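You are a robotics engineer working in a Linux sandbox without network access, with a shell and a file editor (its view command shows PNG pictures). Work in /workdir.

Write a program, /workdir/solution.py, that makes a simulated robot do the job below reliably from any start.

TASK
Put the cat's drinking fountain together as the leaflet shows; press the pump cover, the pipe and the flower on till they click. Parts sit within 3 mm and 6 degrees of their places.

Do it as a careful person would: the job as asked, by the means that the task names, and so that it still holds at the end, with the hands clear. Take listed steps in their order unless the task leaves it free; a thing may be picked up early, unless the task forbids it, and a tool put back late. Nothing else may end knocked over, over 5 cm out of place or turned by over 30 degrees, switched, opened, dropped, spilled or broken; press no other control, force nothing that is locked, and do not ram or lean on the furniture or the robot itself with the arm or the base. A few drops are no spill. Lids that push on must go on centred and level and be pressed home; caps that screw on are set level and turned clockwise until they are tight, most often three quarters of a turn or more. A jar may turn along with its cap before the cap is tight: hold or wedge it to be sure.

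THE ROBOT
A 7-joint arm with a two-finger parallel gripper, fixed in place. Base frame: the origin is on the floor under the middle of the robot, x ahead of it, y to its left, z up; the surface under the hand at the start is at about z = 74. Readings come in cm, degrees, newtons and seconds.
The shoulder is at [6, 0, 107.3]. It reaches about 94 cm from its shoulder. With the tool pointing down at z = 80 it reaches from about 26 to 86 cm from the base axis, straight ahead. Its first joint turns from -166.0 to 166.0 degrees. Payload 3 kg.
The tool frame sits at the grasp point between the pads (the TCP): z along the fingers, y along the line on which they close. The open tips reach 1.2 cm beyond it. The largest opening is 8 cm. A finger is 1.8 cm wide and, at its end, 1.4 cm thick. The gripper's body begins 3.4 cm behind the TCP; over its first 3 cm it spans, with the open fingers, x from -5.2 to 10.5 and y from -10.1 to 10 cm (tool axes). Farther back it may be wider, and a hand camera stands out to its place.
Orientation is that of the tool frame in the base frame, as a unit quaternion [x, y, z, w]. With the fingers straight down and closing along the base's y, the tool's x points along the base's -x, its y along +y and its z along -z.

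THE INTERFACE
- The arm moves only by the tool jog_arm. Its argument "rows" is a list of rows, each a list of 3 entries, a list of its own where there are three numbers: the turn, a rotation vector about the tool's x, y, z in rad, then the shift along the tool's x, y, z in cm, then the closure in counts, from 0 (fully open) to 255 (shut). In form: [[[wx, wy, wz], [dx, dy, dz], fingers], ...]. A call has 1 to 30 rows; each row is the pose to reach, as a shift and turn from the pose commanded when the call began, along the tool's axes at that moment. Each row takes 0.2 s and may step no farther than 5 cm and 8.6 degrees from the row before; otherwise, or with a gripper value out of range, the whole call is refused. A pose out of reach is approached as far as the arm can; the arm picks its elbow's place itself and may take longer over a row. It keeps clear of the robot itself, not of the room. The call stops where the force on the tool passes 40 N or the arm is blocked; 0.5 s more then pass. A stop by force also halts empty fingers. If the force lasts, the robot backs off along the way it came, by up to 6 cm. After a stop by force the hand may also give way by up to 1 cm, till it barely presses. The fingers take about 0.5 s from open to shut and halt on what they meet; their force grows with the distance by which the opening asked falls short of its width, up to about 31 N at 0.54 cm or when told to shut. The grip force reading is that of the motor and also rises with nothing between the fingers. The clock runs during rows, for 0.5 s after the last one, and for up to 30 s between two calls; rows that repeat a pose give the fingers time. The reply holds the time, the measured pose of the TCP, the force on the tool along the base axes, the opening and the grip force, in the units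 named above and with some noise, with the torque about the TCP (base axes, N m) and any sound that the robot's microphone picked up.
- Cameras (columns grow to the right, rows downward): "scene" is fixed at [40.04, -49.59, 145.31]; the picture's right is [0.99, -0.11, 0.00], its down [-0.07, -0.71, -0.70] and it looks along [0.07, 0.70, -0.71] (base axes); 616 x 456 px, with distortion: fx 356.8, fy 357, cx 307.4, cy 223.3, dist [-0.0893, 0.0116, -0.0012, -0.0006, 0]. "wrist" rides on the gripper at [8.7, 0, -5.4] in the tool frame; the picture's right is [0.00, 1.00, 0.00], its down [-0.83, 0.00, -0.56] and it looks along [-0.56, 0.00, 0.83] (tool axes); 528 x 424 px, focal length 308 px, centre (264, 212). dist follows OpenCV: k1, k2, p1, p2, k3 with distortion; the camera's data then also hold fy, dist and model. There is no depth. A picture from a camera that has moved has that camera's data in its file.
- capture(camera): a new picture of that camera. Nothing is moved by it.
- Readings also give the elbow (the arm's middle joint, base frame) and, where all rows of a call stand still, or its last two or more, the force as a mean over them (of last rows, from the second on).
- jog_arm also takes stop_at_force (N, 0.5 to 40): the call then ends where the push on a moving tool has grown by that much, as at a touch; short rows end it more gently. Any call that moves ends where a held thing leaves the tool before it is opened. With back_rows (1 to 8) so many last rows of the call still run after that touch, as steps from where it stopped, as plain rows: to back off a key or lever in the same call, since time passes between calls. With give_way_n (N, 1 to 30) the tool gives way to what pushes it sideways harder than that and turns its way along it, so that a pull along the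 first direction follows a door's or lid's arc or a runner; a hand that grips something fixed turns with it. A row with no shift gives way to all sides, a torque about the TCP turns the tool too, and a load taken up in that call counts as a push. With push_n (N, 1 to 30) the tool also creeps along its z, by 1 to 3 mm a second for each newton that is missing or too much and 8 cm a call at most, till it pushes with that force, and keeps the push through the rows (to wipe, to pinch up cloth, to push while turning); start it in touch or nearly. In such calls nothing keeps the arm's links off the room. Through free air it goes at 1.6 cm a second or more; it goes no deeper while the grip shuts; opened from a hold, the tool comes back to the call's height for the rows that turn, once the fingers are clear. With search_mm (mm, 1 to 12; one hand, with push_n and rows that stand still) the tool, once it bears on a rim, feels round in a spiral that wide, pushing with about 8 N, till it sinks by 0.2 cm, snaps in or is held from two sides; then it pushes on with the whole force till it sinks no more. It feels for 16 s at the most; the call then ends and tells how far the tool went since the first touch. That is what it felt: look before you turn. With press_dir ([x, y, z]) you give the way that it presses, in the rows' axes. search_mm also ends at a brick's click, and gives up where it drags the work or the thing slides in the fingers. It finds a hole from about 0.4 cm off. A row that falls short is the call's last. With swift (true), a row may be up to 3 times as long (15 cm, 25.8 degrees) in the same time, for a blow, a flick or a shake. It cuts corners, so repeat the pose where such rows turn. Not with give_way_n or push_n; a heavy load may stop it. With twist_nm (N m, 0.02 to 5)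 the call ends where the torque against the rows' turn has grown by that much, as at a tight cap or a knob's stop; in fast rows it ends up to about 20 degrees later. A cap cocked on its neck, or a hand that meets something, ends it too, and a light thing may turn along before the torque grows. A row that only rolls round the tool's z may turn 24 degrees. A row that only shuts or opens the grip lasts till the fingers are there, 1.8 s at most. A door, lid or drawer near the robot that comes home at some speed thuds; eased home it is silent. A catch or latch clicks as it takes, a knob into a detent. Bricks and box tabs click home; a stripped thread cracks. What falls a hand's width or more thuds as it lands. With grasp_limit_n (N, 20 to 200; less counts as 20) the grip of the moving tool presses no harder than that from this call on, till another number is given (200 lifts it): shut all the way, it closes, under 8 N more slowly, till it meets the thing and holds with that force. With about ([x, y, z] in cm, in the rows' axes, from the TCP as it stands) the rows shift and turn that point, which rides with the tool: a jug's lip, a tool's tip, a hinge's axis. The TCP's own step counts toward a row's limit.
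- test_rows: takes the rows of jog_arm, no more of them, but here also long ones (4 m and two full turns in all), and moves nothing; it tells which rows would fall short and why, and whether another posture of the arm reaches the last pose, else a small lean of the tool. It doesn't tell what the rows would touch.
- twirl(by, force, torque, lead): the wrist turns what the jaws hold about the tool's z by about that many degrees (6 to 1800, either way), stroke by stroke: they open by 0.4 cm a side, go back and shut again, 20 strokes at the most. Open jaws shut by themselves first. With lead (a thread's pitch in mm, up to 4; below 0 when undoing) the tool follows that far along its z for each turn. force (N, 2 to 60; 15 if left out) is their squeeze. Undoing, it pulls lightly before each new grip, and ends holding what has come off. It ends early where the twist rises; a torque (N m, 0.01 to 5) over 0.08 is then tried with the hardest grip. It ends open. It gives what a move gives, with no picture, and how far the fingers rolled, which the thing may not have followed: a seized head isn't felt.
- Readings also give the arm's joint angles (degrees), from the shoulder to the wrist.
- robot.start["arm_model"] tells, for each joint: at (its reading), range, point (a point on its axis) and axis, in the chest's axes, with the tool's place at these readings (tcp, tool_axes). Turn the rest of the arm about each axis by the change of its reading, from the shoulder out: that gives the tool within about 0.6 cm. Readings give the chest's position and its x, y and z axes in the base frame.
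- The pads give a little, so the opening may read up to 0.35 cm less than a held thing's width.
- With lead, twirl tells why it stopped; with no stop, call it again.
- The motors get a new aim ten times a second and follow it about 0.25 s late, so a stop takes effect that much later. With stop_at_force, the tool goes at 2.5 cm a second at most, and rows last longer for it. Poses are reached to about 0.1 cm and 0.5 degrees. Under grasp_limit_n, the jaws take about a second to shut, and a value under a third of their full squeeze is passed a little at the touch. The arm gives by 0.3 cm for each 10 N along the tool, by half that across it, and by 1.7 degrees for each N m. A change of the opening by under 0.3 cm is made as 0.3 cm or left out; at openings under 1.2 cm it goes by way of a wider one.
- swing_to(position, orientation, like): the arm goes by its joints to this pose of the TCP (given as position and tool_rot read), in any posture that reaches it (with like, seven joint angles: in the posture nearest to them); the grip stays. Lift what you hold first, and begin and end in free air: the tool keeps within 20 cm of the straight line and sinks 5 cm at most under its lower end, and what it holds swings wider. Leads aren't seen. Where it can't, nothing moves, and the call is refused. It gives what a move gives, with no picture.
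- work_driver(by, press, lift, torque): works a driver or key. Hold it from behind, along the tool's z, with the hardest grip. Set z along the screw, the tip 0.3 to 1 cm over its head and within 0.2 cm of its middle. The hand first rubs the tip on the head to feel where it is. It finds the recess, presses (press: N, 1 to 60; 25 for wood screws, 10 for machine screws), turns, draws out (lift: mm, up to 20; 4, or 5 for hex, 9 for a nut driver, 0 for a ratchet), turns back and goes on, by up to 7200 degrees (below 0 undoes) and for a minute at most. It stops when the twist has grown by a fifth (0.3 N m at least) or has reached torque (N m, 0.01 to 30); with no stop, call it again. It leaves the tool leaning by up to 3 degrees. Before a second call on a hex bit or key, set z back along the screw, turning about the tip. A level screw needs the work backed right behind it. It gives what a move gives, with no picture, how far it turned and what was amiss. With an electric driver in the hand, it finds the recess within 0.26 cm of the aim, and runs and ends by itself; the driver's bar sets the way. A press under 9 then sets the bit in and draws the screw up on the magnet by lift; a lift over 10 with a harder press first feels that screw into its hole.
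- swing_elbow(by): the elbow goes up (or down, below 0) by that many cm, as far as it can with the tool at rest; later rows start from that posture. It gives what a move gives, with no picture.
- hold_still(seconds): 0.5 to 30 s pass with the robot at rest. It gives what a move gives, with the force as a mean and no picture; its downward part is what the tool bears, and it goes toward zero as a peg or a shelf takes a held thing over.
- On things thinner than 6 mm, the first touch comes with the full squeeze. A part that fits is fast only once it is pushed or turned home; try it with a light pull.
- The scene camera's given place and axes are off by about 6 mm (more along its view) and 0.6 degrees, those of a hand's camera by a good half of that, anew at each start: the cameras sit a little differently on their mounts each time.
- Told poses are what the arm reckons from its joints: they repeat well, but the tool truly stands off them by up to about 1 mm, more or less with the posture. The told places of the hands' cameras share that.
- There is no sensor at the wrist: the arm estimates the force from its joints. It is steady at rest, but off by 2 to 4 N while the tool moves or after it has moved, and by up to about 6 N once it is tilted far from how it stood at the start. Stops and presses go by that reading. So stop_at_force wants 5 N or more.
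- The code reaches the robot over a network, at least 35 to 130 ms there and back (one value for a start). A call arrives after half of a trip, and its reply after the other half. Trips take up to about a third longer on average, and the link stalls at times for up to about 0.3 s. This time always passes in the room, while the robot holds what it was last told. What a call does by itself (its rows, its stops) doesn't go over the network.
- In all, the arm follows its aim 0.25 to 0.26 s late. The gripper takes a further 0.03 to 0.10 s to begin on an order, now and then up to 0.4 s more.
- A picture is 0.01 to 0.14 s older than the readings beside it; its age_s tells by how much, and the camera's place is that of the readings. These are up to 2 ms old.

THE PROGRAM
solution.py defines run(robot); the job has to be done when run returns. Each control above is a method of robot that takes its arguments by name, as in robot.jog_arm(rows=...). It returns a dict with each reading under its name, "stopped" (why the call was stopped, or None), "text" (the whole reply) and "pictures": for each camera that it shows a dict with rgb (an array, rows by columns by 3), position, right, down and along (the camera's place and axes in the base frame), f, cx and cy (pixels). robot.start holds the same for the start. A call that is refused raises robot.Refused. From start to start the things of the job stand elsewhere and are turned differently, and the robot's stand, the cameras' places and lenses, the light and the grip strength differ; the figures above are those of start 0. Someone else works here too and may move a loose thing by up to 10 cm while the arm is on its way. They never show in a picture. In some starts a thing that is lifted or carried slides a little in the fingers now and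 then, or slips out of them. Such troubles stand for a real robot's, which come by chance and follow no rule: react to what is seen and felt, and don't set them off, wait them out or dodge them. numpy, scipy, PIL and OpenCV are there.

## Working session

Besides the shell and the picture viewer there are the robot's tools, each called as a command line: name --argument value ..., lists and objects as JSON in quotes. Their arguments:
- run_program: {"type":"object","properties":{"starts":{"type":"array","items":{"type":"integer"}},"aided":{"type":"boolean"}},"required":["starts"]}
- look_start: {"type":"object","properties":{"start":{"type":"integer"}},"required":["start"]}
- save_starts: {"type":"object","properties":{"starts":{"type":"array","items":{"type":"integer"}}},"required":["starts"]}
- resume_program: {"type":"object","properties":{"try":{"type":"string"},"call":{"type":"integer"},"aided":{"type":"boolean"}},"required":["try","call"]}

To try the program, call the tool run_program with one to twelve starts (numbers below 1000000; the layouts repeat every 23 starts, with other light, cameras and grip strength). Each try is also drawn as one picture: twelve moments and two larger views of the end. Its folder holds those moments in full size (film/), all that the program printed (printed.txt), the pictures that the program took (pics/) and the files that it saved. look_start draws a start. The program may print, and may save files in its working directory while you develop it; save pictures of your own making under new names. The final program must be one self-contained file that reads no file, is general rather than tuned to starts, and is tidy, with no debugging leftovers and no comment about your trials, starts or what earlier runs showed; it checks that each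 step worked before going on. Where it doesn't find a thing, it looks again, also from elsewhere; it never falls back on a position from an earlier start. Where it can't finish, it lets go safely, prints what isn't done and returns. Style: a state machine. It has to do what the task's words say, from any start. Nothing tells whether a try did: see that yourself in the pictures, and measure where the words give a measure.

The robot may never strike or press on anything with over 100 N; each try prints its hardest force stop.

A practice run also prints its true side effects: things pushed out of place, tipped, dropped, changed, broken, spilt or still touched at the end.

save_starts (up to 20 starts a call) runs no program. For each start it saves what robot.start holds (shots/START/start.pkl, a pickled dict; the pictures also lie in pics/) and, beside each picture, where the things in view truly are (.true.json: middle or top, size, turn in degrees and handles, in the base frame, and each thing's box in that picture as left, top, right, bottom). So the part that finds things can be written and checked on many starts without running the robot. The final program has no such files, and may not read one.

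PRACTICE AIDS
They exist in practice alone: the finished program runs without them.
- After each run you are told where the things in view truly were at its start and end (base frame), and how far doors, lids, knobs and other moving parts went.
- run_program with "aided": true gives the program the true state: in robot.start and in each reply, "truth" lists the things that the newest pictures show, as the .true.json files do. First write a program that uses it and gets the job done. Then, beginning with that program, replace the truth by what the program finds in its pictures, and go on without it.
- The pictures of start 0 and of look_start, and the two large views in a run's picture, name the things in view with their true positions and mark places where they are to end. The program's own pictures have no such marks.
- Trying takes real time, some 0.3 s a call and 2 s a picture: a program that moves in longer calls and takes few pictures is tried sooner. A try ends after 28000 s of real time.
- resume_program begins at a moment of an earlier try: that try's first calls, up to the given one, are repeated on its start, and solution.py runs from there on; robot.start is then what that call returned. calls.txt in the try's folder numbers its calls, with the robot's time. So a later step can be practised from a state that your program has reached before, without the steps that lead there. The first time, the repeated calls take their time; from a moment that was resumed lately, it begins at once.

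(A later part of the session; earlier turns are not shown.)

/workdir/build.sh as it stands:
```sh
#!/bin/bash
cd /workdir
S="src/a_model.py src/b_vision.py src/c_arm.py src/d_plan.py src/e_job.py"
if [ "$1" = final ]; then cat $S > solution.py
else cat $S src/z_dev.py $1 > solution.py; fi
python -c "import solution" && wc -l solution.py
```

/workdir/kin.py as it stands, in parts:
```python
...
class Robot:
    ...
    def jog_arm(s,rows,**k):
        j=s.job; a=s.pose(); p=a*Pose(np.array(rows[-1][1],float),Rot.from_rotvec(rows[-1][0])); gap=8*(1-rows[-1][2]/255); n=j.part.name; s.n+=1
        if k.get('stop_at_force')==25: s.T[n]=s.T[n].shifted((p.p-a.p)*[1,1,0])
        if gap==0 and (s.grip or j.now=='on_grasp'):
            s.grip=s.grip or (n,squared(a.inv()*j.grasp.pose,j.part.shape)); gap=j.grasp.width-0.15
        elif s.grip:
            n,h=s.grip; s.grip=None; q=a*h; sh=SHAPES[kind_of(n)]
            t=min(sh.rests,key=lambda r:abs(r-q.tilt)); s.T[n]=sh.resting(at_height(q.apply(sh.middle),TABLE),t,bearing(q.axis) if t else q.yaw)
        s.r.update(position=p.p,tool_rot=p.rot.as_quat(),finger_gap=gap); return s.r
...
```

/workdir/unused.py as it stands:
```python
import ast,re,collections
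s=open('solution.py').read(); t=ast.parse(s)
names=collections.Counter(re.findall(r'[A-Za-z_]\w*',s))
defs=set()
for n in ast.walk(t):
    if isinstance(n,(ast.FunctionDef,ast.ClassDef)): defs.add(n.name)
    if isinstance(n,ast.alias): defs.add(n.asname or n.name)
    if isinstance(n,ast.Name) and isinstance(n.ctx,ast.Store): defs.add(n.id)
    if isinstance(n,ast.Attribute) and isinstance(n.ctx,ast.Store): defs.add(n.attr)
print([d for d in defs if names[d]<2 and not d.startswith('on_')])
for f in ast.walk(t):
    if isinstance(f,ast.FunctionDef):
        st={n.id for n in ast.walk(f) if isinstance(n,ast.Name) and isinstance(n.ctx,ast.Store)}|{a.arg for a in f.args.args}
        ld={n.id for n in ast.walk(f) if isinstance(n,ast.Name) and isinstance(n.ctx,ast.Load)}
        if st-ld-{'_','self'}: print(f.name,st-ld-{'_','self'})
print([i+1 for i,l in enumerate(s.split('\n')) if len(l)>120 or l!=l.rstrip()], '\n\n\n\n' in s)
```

run_program --starts '[15,5,4]' --aided true

```text
start 15: the program ran to its end; ended at 438 s after 183 calls; force stops 0; side effects: none; picture: runs/064_start15/film.png
truly, at the start (base frame, cm): fountain basin middle [64.3, 37.3, 77.9], turned -44.0 degrees; fountain pump middle [56.8, 73.2, 75.6], turned -129.0 degrees; pump impeller middle [35.6, 30.5, 75.6], turned 151.0 degrees; foam ring middle [41.3, 79.7, 75.1], turned -120.0 degrees; filter tray middle [76.2, 18.0, 75.0], turned 21.0 degrees; carbon filter middle [92.5, -4.8, 74.7], turned 134.0 degrees; carbon filter middle [81.9, 0.0, 74.7], turned 105.0 degrees; drinking dish middle [26.4, 43.0, 75.4], turned -48.0 degrees; pump cover middle [49.1, 22.4, 75.5], turned -83.0 degrees; riser pipe middle [49.2, 67.0, 77.7], turned -45.0 degrees; flower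 spout middle [55.8, 11.7, 75.2], turned 114.0 degrees
truly, at the end (base frame, cm): fountain basin middle [64.3, 37.3, 77.9], turned -44.0 degrees; fountain pump middle [56.8, 73.2, 75.6], turned -129.0 degrees; pump impeller middle [35.6, 30.5, 75.6], turned 151.0 degrees; foam ring middle [36.4, 80.2, 75.1], turned -98.0 degrees; filter tray middle [76.2, 18.0, 75.0], turned 21.0 degrees; carbon filter middle [92.8, -7.7, 74.7], turned 112.0 degrees; carbon filter middle [81.9, 0.0, 74.7], turned 105.0 degrees; drinking dish middle [26.4, 43.0, 75.4], turned -48.0 degrees; pump cover middle [49.1, 22.4, 75.5], turned -83.0 degrees; riser pipe middle [49.2, 67.0, 77.7], turned -45.0 degrees; flower spout middle [55.8, 11.7, 75.2], turned 114.0 degrees
#183 Not done: pump, impeller, cover, ring, pipe, tray, filter 1, filter 2, dish, flower

start 5: the program ran to its end; ended at 154 s after 67 calls; force stops 0; side effects: none; picture: runs/064_start5/film.png
truly, at the start (base frame, cm): fountain basin middle [58.3, -19.2, 77.9], turned -100.0 degrees; fountain pump middle [55.8, 23.1, 75.6], turned 155.0 degrees; pump impeller middle [45.3, 13.5, 75.6], turned 16.0 degrees; foam ring middle [76.1, -8.7, 75.1], turned -171.0 degrees; filter tray middle [50.9, -44.4, 75.0], turned -171.0 degrees; carbon filter middle [67.2, -60.9, 74.7], turned -53.0 degrees; carbon filter middle [49.6, -65.0, 74.7], turned 45.0 degrees; drinking dish middle [62.6, 3.4, 75.4], turned -104.0 degrees; pump cover middle [68.2, -46.0, 75.5], turned 153.0 degrees; riser pipe middle [82.5, 15.7, 77.7], turned -130.0 degrees; flower spout middle [67.1, -39.1, 75.2], turned 178.0 degrees
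truly, at the end (base frame, cm): fountain basin middle [58.3, -19.2, 77.9], turned -100.0 degrees; fountain pump middle [55.8, 23.1, 75.6], turned 155.0 degrees; pump impeller middle [45.3, 13.5, 75.6], turned 16.0 degrees; foam ring middle [76.1, -8.7, 75.1], turned -171.0 degrees; filter tray middle [50.9, -44.4, 75.0], turned -171.0 degrees; carbon filter middle [63.8, -60.4, 74.7], turned -47.0 degrees; carbon filter middle [49.6, -65.0, 74.7], turned 45.0 degrees; drinking dish middle [62.6, 3.4, 75.4], turned -104.0 degrees; pump cover middle [68.2, -46.0, 75.5], turned 153.0 degrees; riser pipe middle [82.5, 15.7, 77.7], turned -130.0 degrees; flower spout middle [67.1, -39.1, 75.2], turned 178.0 degrees; hairball paste pot middle [95.6, -66.5, 76.8], turned -112.0 degrees; catnip bites box middle [93.0, -79.8, 81.0], turned -108.0 degrees
#67 Not done: pump, impeller, cover, ring, pipe, tray, filter 1, filter 2, dish, flower

start 4: the program ran to its end; ended at 198 s after 87 calls; force stops 0; side effects: none; picture: runs/064_start4/film.png
truly, at the start (base frame, cm): fountain basin middle [61.6, 15.9, 77.9], turned -59.0 degrees; fountain pump middle [70.2, 53.7, 75.6], turned -15.0 degrees; pump impeller middle [54.5, 43.6, 75.6], turned -109.0 degrees; foam ring middle [29.4, 43.0, 75.1], turned -37.0 degrees; filter tray middle [72.2, -2.2, 75.0], turned 11.0 degrees; carbon filter middle [66.1, -23.6, 74.7], turned 27.0 degrees; carbon filter middle [80.3, -15.3, 74.7], turned -86.0 degrees; drinking dish middle [44.7, 30.9, 75.4], turned -69.0 degrees; pump cover middle [74.5, 22.9, 75.5], turned 34.0 degrees; riser pipe middle [49.0, 52.7, 77.7], turned -57.0 degrees; flower spout middle [87.3, 2.0, 75.2], turned -160.0 degrees
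truly, at the end (base frame, cm): 
#87 Not done: pump, impeller, cover, ring, pipe, tray, filter 1, filter 2, dish, flower
```

```bash
cd /workdir && for r in runs/064_*; do echo $r; grep -h "TRIAL\|on_drag\|'stop_at_force': \(5.0\|25\)\|press_dir\|Error" $r/dev.txt | sed -e "s/'press_dir': \[[^]]*\]//" -e 's/the force on the tool changed.*/FORCE/' -e "s/'stop_at_force'/saf/" -e 's/  */ /g' | cut -c1-130; done; cp final_058.py solution.py
```

```text
runs/064_start15
TRIAL no setup pump
 #61 t134 {saf: 5.0} [41.64, 72.71, 77.94] F[-0.5, -1.5, -0.7] gap 8.0 0.1 ["stopped in row 12: FORCE
 #62 t140 {'push_n': 3, } [44.69, 78.45, 76.85] F[-1.3, 1.2, 0.4] gap 7.97 0.0 []
TRIAL ring set out [(89.8, 0)]
on_drag ring #76 t177 cpu27 grasp [ 88.16 65.88 77.7 165. -38. 0. ] n0
 #79 t183 {saf: 5.0} [42.07, 80.46, 77.68] F[-2.5, 0.1, -1.0] gap 0.0 19.3 ["stopped in row 10: FORCE
 #80 t189 {saf: 25} [36.26, 78.88, 77.56] F[-1.5, 1.6, -1.1] gap 0.0 19.7 []
on_drag ring #99 t232 cpu33 grasp [ 88.07 66.14 77.7 165.01 -38. 0. ] n0
 #102 t238 {saf: 5.0} [41.6, 80.58, 77.67] F[-2.1, -0.1, -0.8] gap 0.0 19.9 ["stopped in row 11: FORCE
 #103 t244 {saf: 25} [35.86, 78.92, 77.56] F[-0.9, 1.1, -1.4] gap 0.0 19.7 []
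on_drag ring #122 t286 cpu40 grasp [ 88.34 66.43 77.7 170.02 -38. 0. ] n0
 #125 t292 {saf: 5.0} [41.32, 81.0, 77.61] F[-0.5, 0.5, 1.3] gap 0.0 17.9 ["stopped in row 11: FORCE
 #126 t298 {saf: 25} [35.6, 79.3, 77.46] F[-0.9, -0.1, 1.5] gap 0.0 17.6 []
TRIAL ring graspable [(85.8, 0)]
 #147 t347 {saf: 5.0} [87.62, -0.83, 77.44] F[-1.5, 0.5, -1.2] gap 8.0 0.0 ["stopped in row 11: FORCE
 #148 t353 {'push_n': 3, } [93.91, -0.87, 77.41] F[-1.8, 0.6, 2.0] gap 8.0 0.2 []
TRIAL filter 2 set out [(92.5, 0), (75.9, 0)]
on_drag filter 2 #163 t390 cpu46 grasp [ 87.8 -6.14 77.27 149.77 -58. 5. ] n0
 #166 t396 {saf: 5.0} [93.38, -9.38, 77.37] F[1.7, -1.8, 1.9] gap 8.0 0.1 ["stopped in row 11: FORCE
 #167 t402 {saf: 25} [87.44, -11.03, 77.45] F[3.4, -2.7, 4.0] gap 8.0 0.0 []
TRIAL filter 2 graspable [(87.1, 0), (75.9, 0)]
runs/064_start4
 #34 t68 {saf: 5.0} [69.38, 48.44, 79.0] F[-1.8, 0.3, 0.1] gap 7.99 0.0 ["stopped in row 12: FORCE
 #35 t74 {'push_n': 3, } [76.73, 53.84, 78.86] F[-3.2, 0.1, -0.6] gap 7.99 0.1 []
TRIAL pump set out [(90.8, 0)]
on_drag pump #48 t102 cpu12 grasp [ 87.71 37.39 78.55 149.42 -58. 0. ] n0
 #51 t108 {saf: 5.0} [75.68, 53.21, 78.3] F[-1.0, 1.2, -0.5] gap 7.99 0.1 ["stopped in row 13: FORCE
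 #52 t114 {saf: 25} [69.46, 51.96, 78.24] F[-0.4, 0.7, 2.9] gap 7.99 0.0 []
TRIAL pump graspable []
 #81 t176 {saf: 5.0} [82.08, 4.65, 78.24] F[-0.9, 0.5, 0.5] gap 7.99 0.1 ["stopped in row 12: FORCE
 #82 t182 {'push_n': 3, } [93.37, 5.77, 77.69] F[-2.2, 0.6, -0.2] gap 7.99 0.1 []
TRIAL flower set out []
TRIAL flower there is no clear way []
runs/064_start5
 #37 t76 {saf: 5.0} [61.04, -59.96, 77.42] F[-1.5, -0.9, 2.0] gap 8.01 0.1 ["stopped in row 11: FORCE
 #38 t82 {'push_n': 3, } [65.39, -64.8, 77.36] F[-1.4, 0.2, 2.8] gap 8.01 0.0 []
TRIAL filter 2 set out [(89.0, 0), (78.3, 0)]
on_drag filter 2 #54 t122 cpu12 grasp [ 88.37 -44.66 76.93 180. -38. 0. ] n0
 #57 t128 {saf: 5.0} [68.9, -62.26, 76.99] F[-1.1, 1.7, 4.0] gap 0.0 25.6 ["stopped in row 12: FORCE
 #58 t134 {saf: 25} [63.26, -59.94, 76.97] F[1.9, 0.0, 6.0] gap 0.0 26.0 []
TRIAL filter 2 graspable [(83.6, 0), (78.3, 0)]
```

```bash
cd /workdir && ls && cmp solution.py final_058.py; wc -l solution.py final_058.py; diff -r src src_061 | head -300
```

```text
allparts.pkl
build.sh
cal0.npy
calib0.py
calib1.py
calib2.py
chk.py
ed.py
explore1.py
explore2.py
explore3.py
explore4.py
explore5.py
explore6.py
final_058.py
geo.py
geofit.py
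kin.py
layouts.py
lg.py
lib.py
lib2.py
mech1.py
mech2.py
mech3.py
mech4.py
mkres.py
mkworlds.py
mkworlds2.py
mont.py
mv.py
off.py
ov.py
pics
runs
rz.py
seg.sh
sh.py
shots
sm.sh
solution.py
src
src_048
src_050
src_061
src_old
start0
t1.py
t10.py
t11.py
t12.py
t13.py
t2.py
t20.py
t21.py
t22.py
t23.py
t24.py
t25.py
t26.py
t27.py
t28.py
t29.py
t3.py
t30.py
t31.py
t32.py
t33.py
t34.py
t35.py
t36.py
t37.py
t38.py
t39.py
t4.py
t40.py
t41.py
t42.py
t43.py
t44.py
t45.py
t46.py
t47.py
t48.py
t49.py
t5.py
t50.py
t51.py
t52.py
t53.py
t54.py
t6.py
t7.py
t8.py
t9.py
unused.py
worlds.pkl
x0.py
x1.py
xa.py
xa2.py
xa24.py
xb.py
xdrop.py
xfar.py
xfirst.py
xrig.py
  2111 solution.py
  2111 final_058.py
  4222 total
diff -r src/a_model.py src_061/a_model.py
11d10
< from typing import NamedTuple
diff -r src/c_arm.py src_061/c_arm.py
12c12
< WRIST_REACH = 71.4                 # from the shoulder, with the elbow still a little bent
---
> WRIST_REACH = 71.4                 # from the shoulder
22,30d21
< class Posture(NamedTuple):
<     """The arm with its elbow up: the middles of the elbow and the wrist, and the wrist's angles."""
<     elbow: np.ndarray
<     wrist: np.ndarray
<     bend: float
<     sideways: float
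<     turn: float
< 
< 
53d43
<         """The stance of a pose, with its yaw counted the way round that the wrist can turn."""
55,57c45,46
<         stance = Stance(pose.p, yaw, -back, roll)
<         twist = stance.polar[3] + wrap(stance.posture.turn - stance.polar[3]) / 2
<         return replace(stance, yaw=yaw - 360 * round((twist - np.mean(TURN_RANGE)) / 360))
---
>         middle = azimuth(pose.p) + np.mean(TURN_RANGE)
>         return Stance(pose.p, middle + wrap(yaw - middle), -back, roll)
66a56
>         """With the elbow up: the elbow, the middle of the wrist, the wrist's bend, and the hand's turn on it."""
78,79c68
<             sideways = abs(np.degrees(np.arcsin(axis @ heading(azimuth(wrist) + 90))))
<             if bend > 6 or sideways > 25:
---
>             if bend > 6:
83c72
<         return Posture(elbow, wrist, bend, sideways, bearing([-local[0], -local[1]]))
---
>         return elbow, wrist, bend, bearing([-local[0], -local[1]])
87,88c76,78
<         """Whether the arm gets there without stretching, bending its wrist or turning it too far."""
<         _, wrist, bend, sideways, twist = self.posture
---
>         """Whether the arm gets there without stretching out, or bending or turning its wrist too far."""
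>         _, wrist, bend, twist = self.posture
>         sideways = abs(np.degrees(np.arcsin(self.pose.axis @ heading(azimuth(wrist) + 90))))
89a80
>                 and TURN_RANGE[0] <= self.polar[3] <= TURN_RANGE[1]
diff -r src/d_plan.py src_061/d_plan.py
46c46
< FARTHEST_TOUCH = 88.5     # of the shut fingers: from the shoulder, along the table
---
> FARTHEST_TOUCH = 88.5     # from the shoulder, along the table
50,52d49
< STRETCHED_TURNS = tuple((side * twist, lean, side * roll) for twist in (147, 140, 154, 132)
<                         for lean in (-58, -52, -64) for roll in (0, 5) for side in (1, -1))
< STRAIGHTENING = np.array([0.011, 0.038, 0.0])   # the share of these turns that is given up per cm of a pull
64c61
<     drag: list = None   # where the fingers only press on its top: the stances by which they pull it
---
>     drag: np.ndarray = None   # where the shut fingers only press on its top: how far they pull it
158,175c155,160
< def pulled(spot, gap, turns, shift):
<     """The stance in which the lowest edge of the shut fingers, or of the farther open one, has pulled a spot so far.
< 
<     The open hand lies flat at arm's length, and straightens up as it comes nearer.
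<     """
<     twist, lean, roll = turns * (1 - (gap > 0) * np.linalg.norm(shift) * STRAIGHTENING)
<     stance = Stance(spot, azimuth(spot) + twist, lean, roll)
<     faces = -np.sign(twist) * (gap / 2 + np.array([0, 1.4])) if gap else (-1.4, 1.4)
<     tips = stance.pose.apply([[x, y, TIP] for x in (-0.9, 0.9) for y in faces])
<     return stance.shifted(spot + shift - tips[tips[:, 2] < tips[:, 2].min() + 0.1].mean(0))
< 
< 
< def touches(spots):
<     """Ways to press on one of some spots, as (spot, gap, turns): with both fingers, else with one at arm's length."""
<     for spot in spots:
<         if radius(spot) < FARTHEST_TOUCH:
<             yield from ((spot, 0.0, turns) for _, *turns in hand_turns(Pose(spot), True))
<     yield from product(spots, [OPEN], STRETCHED_TURNS)
---
> def touches(point):
>     """Stances in which the shut fingers' lowest edge lies on a point, plainest first."""
>     for _, twist, lean, roll in hand_turns(Pose(point), True):
>         stance = Stance(point, azimuth(point) + twist, lean, roll)
>         tips = stance.pose.apply([[x, y, TIP] for x in (-0.9, 0.9) for y in (-1.4, 1.4)])
>         yield stance.shifted(point - tips[tips[:, 2] < tips[:, 2].min() + 0.1].mean(0))
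181c166
<     They press on the middle of its top, or as little nearer to the robot as gives the hand room and does not tip it.
---
>     They press on the middle of its top, or as little nearer to the robot as gives the hand room.
185,191c170,176
<     shifts = [length * heading(azimuth(crest.mean(0)) + 180 + angle)
<               for angle in (0, -25, 25, -50, 50, -75, 75, -100, 100) for length in (6.0, 9.0)]
<     shifts = [shift for shift in shifts
<               if others.distances(np.vstack([points + s * shift for s in np.linspace(0.25, 1, 6)])).min() > 0.3
<               and plan_grasp(others, part, pose.shifted(0.8 * shift), thorough=False)]
<     middle, *nearer = np.linspace(crest.mean(0), min(crest, key=radius), 7)
<     tipping = min(map(radius, points)) + 0.3 * (middle[2] - TABLE)
---
>     drags = [length * heading(azimuth(crest.mean(0)) + 180 + angle)
>              for angle in (0, -25, 25, -50, 50, -75, 75, -100, 100) for length in (6.0, 9.0)]
>     drags = [drag for drag in drags
>              if others.distances(np.vstack([points + s * drag for s in np.linspace(0.25, 1, 6)])).min() > 0.3
>              and plan_grasp(others, part, pose.shifted(0.8 * drag), thorough=False)]
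>     spots = np.linspace(crest.mean(0), min(crest, key=radius), 7)
>     spots = [spot for spot in spots if radius(spot) < FARTHEST_TOUCH] or spots[-1:]
193,198c178,181
<     for spot, gap, turns in touches([middle] + [p for p in nearer if radius(p) > tipping]) if shifts else ():
<         stance = pulled(spot, gap, turns, np.zeros(3))
<         room = others.clearance([stance.shifted(h * UP) for h in (0, 3, 6, LOOK_HEIGHT)], gap)
<         for shift in shifts if room > best[0] else ():
<             drag = [pulled(spot, gap, turns, share * shift) for share in np.linspace(0, 1, 25)]
<             least = min(room, others.clearance(drag[4::4], gap))
---
>     for stance in chain(*map(touches, spots)) if drags else ():
>         room = others.clearance([stance.shifted(h * UP) for h in (0, 3, 6, LOOK_HEIGHT)], 0.0)
>         for drag in drags if room > best[0] else ():
>             least = min(room, others.clearance([stance.shifted(s * drag) for s in (0.3, 0.6, 1.0)], 0.0))
200c183
<                 best = (least, Grasp(stance, pose, 0.0, gap, drag=drag))
---
>                 best = (least, Grasp(stance, pose, 0.0, 0.0, drag=drag))
diff -r src/e_job.py src_061/e_job.py
12d11
< DRAG_PRESS = 0.18                  # how far beyond the first touch the fingers aim while they pull a part
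585c584
<         arm.grip(self.grasp.opening)
---
>         arm.grip(0.0)
588,589c587,588
<         pressed = (arm.pose.p[2] - stance.p[2] - DRAG_PRESS) * UP
<         arm.jog([step.pose.shifted(pressed) for step in [drag[0], *drag]], stop_at_force=25)
---
>         way = [arm.pose.shifted(share * drag) for share in np.linspace(0, 1, 24)]
>         arm.jog(way, push_n=6, press_dir=arm.pose.rot.inv().apply(-UP).tolist())
591c590
<         self.world.poses[self.part.name] = self.grasp.pose.shifted((drag[-1].p - stance.p) * [1, 1, 0])
---
>         self.world.poses[self.part.name] = self.grasp.pose.shifted(drag)
diff -r src/z_dev.py src_061/z_dev.py
72c72
<         print(f"{name} {self.part.name} #{a.robot.n} t{a.reading['time_s']:.0f} cpu{time.process_time():.0f}" + (f" grasp {self.grasp.stance.polar} n{self.grasp.regrasps}" if name in ('on_grasp', 'on_drag') else ''))
---
>         print(f"{name} {self.part.name} #{a.robot.n} t{a.reading['time_s']:.0f} cpu{time.process_time():.0f}" + (f" grasp {self.grasp.stance.polar} n{self.grasp.regrasps}" if name == 'on_grasp' else ''))
```

```bash
cd /workdir && cp -r src src_far && cp src_061/* src/ && ./build.sh final && cmp solution.py final_058.py && echo same && python unused.py && grep -n -i -E "truth|aided|open\(|pickle|imwrite|debug|trial|start [0-9]|earlier|TODO|np\.load|sleep" solution.py; grep -n "print(" solution.py; cat chk.py; ls runs | tail
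```

```text
2111 solution.py
same
['__mul__']
[] False
331:    before: 'View' = None    # an earlier picture from the same place
370:        """For each pixel, from -1 where it is as it was before to 1 where it has changed; 0 with no earlier picture."""
375:        earlier = self.before.project(self.on_level(corners, TABLE + 3)).astype(np.float32)
376:        then = cv2.warpPerspective(log_colour(self.before.rgb), cv2.getPerspectiveTransform(earlier, corners),
1441:                print(f'{self.part.name}: {trouble}')
1447:        print('Not done: ' + ', '.join(missing) if missing else 'The fountain is assembled.')
from lg import *
rows=[]
for run in sys.argv[2:]:
    V=plain_views(run); vs=list(V.values()); last=vs[-1]
    basin=at_height(last.tool.p-3.5*heading(Stance.of(last.tool).yaw),80)
    sel=[v for v in vs if apart(v.tool.p,basin)<4.5 and min(abs(v.tool.p[2]-88),abs(v.tool.p[2]-90.5))<0.35 and apart(v.tool.p,basin)>1.5]
    low=[v for v in sel if v.tool.p[2]<89]; high=[v for v in sel if v.tool.p[2]>89]
    pick=low[1:3]+low[-1:]+high[:1]+high[-3:]
    print(run,[v.n for v in sel])
    rows.append(np.hstack([draw(v,half=130,sc=0.85,at=basin) for v in pick]))
cv2.imwrite(sys.argv[1],np.vstack(rows))
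061_start3006
061_start3007
061_start3010
061_start3011
061_start3012
062_start2998
063_start2998
064_start15
064_start4
064_start5
```

run_program --starts '[4603,4607,4612,4615,4616,4620]'

```text
start 4603: the program ran to its end; ended at 660 s after 407 calls; force stops 0; side effects: none; picture: runs/065_start4603/film.png
truly, at the start (base frame, cm): fountain basin middle [54.6, -25.1, 77.9], turned -102.0 degrees; fountain pump middle [45.5, 15.6, 75.6], turned 117.0 degrees; pump impeller middle [81.8, -0.5, 75.6], turned -18.0 degrees; foam ring middle [81.1, 8.2, 75.1], turned -37.0 degrees; filter tray middle [49.4, -44.4, 75.0], turned -8.0 degrees; carbon filter middle [34.3, -48.7, 74.7], turned 110.0 degrees; carbon filter middle [73.4, -53.0, 74.7], turned -140.0 degrees; drinking dish middle [45.0, 0.6, 75.4], turned -91.0 degrees; pump cover middle [31.4, -31.2, 75.5], turned 89.0 degrees; riser pipe middle [71.5, 5.9, 77.7], turned -95.0 degrees; flower spout middle [55.8, -60.7, 75.2], turned -134.0 degrees; drying stand middle [68.0, 6.2, 75.1], turned 175.0 degrees
truly, at the end (base frame, cm): fountain basin middle [54.6, -25.1, 77.9], turned -102.0 degrees; drinking dish middle [54.6, -25.1, 82.6], turned -118.0 degrees; flower spout middle [54.6, -25.1, 85.5], turned -110.0 degrees; leaflet middle [82.0, -26.7, 87.3], turned -109.0 degrees; drying stand middle [68.0, 6.2, 75.1], turned 175.0 degrees
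impeller: the part is no longer between the fingers
The fountain is assembled.

start 4607: the program ran to its end; ended at 605 s after 369 calls; force stops 0; side effects: none; picture: runs/065_start4607/film.png
truly, at the start (base frame, cm): fountain basin middle [59.2, -6.2, 77.9], turned -93.0 degrees; fountain pump middle [85.3, 27.4, 75.6], turned -166.0 degrees; pump impeller middle [76.1, 18.2, 75.6], turned 99.0 degrees; foam ring middle [73.6, 35.8, 75.1], turned -83.0 degrees; filter tray middle [58.0, -26.0, 75.0], turned 2.0 degrees; carbon filter middle [75.6, -33.8, 74.7], turned 150.0 degrees; carbon filter middle [51.0, -54.3, 74.7], turned 27.0 degrees; drinking dish middle [52.9, 13.8, 75.4], turned 89.0 degrees; pump cover middle [74.4, -8.6, 75.5], turned -45.0 degrees; riser pipe middle [60.5, 33.0, 77.7], turned -128.0 degrees; flower spout middle [43.9, -39.5, 75.2], turned 75.0 degrees; drying stand middle [57.7, 35.1, 75.1], turned 142.0 degrees
truly, at the end (base frame, cm): fountain basin middle [59.2, -6.2, 77.9], turned -93.0 degrees; drinking dish middle [59.2, -6.2, 82.6], turned 67.0 degrees; flower spout middle [59.2, -6.2, 85.5], turned 115.0 degrees; leaflet middle [92.9, -2.3, 87.3], turned -104.0 degrees
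ring: the part is not in its place
The fountain is assembled.

start 4612: the program ran to its end; ended at 662 s after 407 calls; force stops 0; side effects: none; picture: runs/065_start4612/film.png
truly, at the start (base frame, cm): fountain basin middle [50.0, 45.1, 77.9], turned -44.0 degrees; fountain pump middle [49.8, 64.0, 75.6], turned -50.0 degrees; pump impeller middle [14.5, 79.8, 75.6], turned 151.0 degrees; foam ring middle [10.1, 67.2, 75.1], turned 62.0 degrees; filter tray middle [64.7, 30.9, 75.0], turned 26.0 degrees; carbon filter middle [69.6, 12.9, 74.7], turned 16.0 degrees; carbon filter middle [86.4, 36.9, 74.7], turned 15.0 degrees; drinking dish middle [30.3, 55.6, 75.4], turned -38.0 degrees; pump cover middle [37.2, 35.9, 75.5], turned 104.0 degrees; riser pipe middle [22.9, 77.1, 77.7], turned -30.0 degrees; flower spout middle [44.5, 23.9, 75.2], turned 80.0 degrees
truly, at the end (base frame, cm): fountain basin middle [50.0, 45.2, 77.9], turned -44.0 degrees; drinking dish middle [50.0, 45.2, 82.6], turned -58.0 degrees; flower spout middle [50.0, 45.2, 85.5], turned 93.0 degrees; leaflet middle [64.8, 71.4, 87.3], turned -48.0 degrees
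impeller: the part left the fingers
ring: the part is not in its place
tray: the part left the fingers
The fountain is assembled.

start 4615: the program ran to its end; ended at 799 s after 449 calls; force stops 0; side effects: none; picture: runs/065_start4615/film.png
truly, at the start (base frame, cm): fountain basin middle [64.3, 37.3, 77.9], turned -44.0 degrees; pump impeller middle [35.6, 30.5, 75.6], turned 150.0 degrees; foam ring middle [41.3, 79.7, 75.1], turned -120.0 degrees; filter tray middle [76.2, 18.0, 75.0], turned 21.0 degrees; carbon filter middle [92.5, -4.8, 74.7], turned 134.0 degrees; carbon filter middle [81.9, -0.1, 74.7], turned 105.0 degrees; drinking dish middle [26.4, 43.0, 75.4], turned -48.0 degrees; pump cover middle [49.1, 22.4, 75.5], turned -83.0 degrees; riser pipe middle [49.3, 67.0, 77.7], turned -45.0 degrees; flower spout middle [55.8, 11.7, 75.2], turned 114.0 degrees
truly, at the end (base frame, cm): fountain basin middle [64.4, 37.2, 77.9], turned -44.0 degrees; drinking dish middle [64.4, 37.2, 82.6], turned -79.0 degrees; flower spout middle [64.4, 37.2, 85.5], turned 133.0 degrees; leaflet middle [87.0, 53.3, 87.3], turned -54.0 degrees; drying stand middle [46.7, 64.6, 75.1], turned -135.0 degrees
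ring: the part is no longer between the fingers
ring: the part is not in its place
The fountain is assembled.

start 4616: the program ran to its end; ended at 656 s after 389 calls; force stops 0; side effects: none; picture: runs/065_start4616/film.png
truly, at the start (base frame, cm): fountain basin middle [59.0, -14.6, 77.9], turned -103.0 degrees; fountain pump middle [46.5, -8.7, 75.6], turned 2.0 degrees; pump impeller middle [67.1, 28.8, 75.6], turned 80.0 degrees; foam ring middle [43.1, 5.1, 75.1], turned 32.0 degrees; filter tray middle [48.3, -34.0, 75.0], turned -31.0 degrees; carbon filter middle [34.9, -50.8, 74.7], turned 55.0 degrees; carbon filter middle [84.1, -40.3, 74.7], turned -77.0 degrees; drinking dish middle [65.5, 6.7, 75.4], turned -106.0 degrees; pump cover middle [60.2, -45.7, 75.5], turned 50.0 degrees; riser pipe middle [76.9, 18.7, 77.7], turned -110.0 degrees; flower spout middle [59.3, -56.6, 75.2], turned 42.0 degrees
truly, at the end (base frame, cm): fountain basin middle [59.0, -14.6, 77.9], turned -103.0 degrees; drinking dish middle [59.0, -14.7, 82.6], turned -128.0 degrees; flower spout middle [59.0, -14.6, 85.5], turned 73.0 degrees; leaflet middle [89.2, -10.4, 87.3], turned -95.0 degrees
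ring: the part is not in its place
ring: the part is not in its place
tray: the part is no longer between the fingers
The fountain is assembled.

start 4620: the program ran to its end; ended at 507 s after 316 calls; force stops 0; side effects: none; picture: runs/065_start4620/film.png
truly, at the start (base frame, cm): fountain basin middle [61.2, 1.7, 77.9], turned -90.0 degrees; fountain pump middle [41.3, 20.4, 75.6], turned 134.0 degrees; pump impeller middle [72.4, 22.7, 75.6], turned 110.0 degrees; foam ring middle [55.6, 45.6, 75.1], turned 108.0 degrees; filter tray middle [59.4, -24.7, 75.0], turned 2.0 degrees; carbon filter middle [69.2, -44.4, 74.7], turned -154.0 degrees; carbon filter middle [43.2, -35.2, 74.7], turned -62.0 degrees; drinking dish middle [59.4, 22.9, 75.4], turned -87.0 degrees; pump cover middle [75.9, -29.3, 75.5], turned 35.0 degrees; riser pipe middle [73.3, 40.4, 77.7], turned -108.0 degrees; flower spout middle [59.0, -42.7, 75.2], turned -121.0 degrees
truly, at the end (base frame, cm): fountain basin middle [61.2, 1.7, 77.9], turned -90.0 degrees; drinking dish middle [61.2, 1.6, 82.6], turned -119.0 degrees; flower spout middle [61.2, 1.6, 85.5], turned -80.0 degrees; leaflet middle [90.5, 2.2, 87.3], turned -83.0 degrees
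The fountain is assembled.
```

```bash
cd /workdir && ls runs | grep -E "^06[015]" && python chk.py pics/c65.png $(ls runs | grep ^065) && python chk.py pics/c61.png $(ls runs | grep ^061) && python chk.py pics/c60.png $(ls runs | grep ^060 | grep -v 2998)
```

```text
060_start2991
060_start2993
060_start2995
060_start2998
060_start3002
060_start3005
061_start3006
061_start3007
061_start3010
061_start3011
061_start3012
065_start4603
065_start4607
065_start4612
065_start4615
065_start4616
065_start4620
065_start4603 [32, 69, 158, 193, 242, 275, 303, 305, 335, 336, 395, 397, 422, 453]
065_start4607 [32, 85, 114, 163, 207, 210, 227, 267, 296, 298, 324, 325, 356, 359, 383, 414]
065_start4612 [36, 68, 124, 152, 200, 203, 220, 257, 300, 303, 362, 363, 392, 394, 421, 453]
065_start4615 [47, 126, 150, 180, 279, 282, 298, 330, 356, 360, 390, 391, 437, 439, 464, 495]
065_start4616 [33, 64, 99, 129, 178, 181, 198, 201, 218, 254, 294, 296, 323, 324, 383, 385, 409, 434]
065_start4620 [34, 68, 100, 136, 187, 217, 242, 244, 270, 271, 303, 305, 328, 358]
061_start3006 [35, 66, 99, 133, 181, 222, 250, 252, 279, 280, 336, 339, 340, 342, 365, 393]
061_start3007 [34, 67, 99, 159, 206, 210, 226, 275, 309, 311, 340, 341, 369, 371, 396, 429]
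061_start3010 [34, 64, 97, 135, 185, 222, 246, 249, 280, 281, 310, 312, 340, 369]
061_start3011 [33, 66, 96, 128, 177, 180, 197, 252, 275, 278, 309, 310, 356, 358, 386, 413]
061_start3012 [33, 67, 100, 135, 183, 221, 248, 250, 277, 278, 306, 308, 333, 361]
060_start2991 [34, 83, 132, 164, 206, 209, 227, 269, 318, 320, 344, 345, 375, 377, 404, 437]
060_start2993 [34, 69, 196, 225, 271, 305, 332, 334, 355, 380, 381, 439, 441, 465, 495]
060_start2995 [35, 66, 94, 130, 173, 210, 238, 240, 290, 291, 321, 323, 347, 376]
060_start3002 [34, 63, 120, 150, 200, 203, 220, 254, 278, 281, 312, 313, 392, 394, 422, 448]
060_start3005 [47, 134, 185, 211, 245, 337, 340, 357, 409, 434, 436, 460, 461, 520, 522, 549, 580]
```

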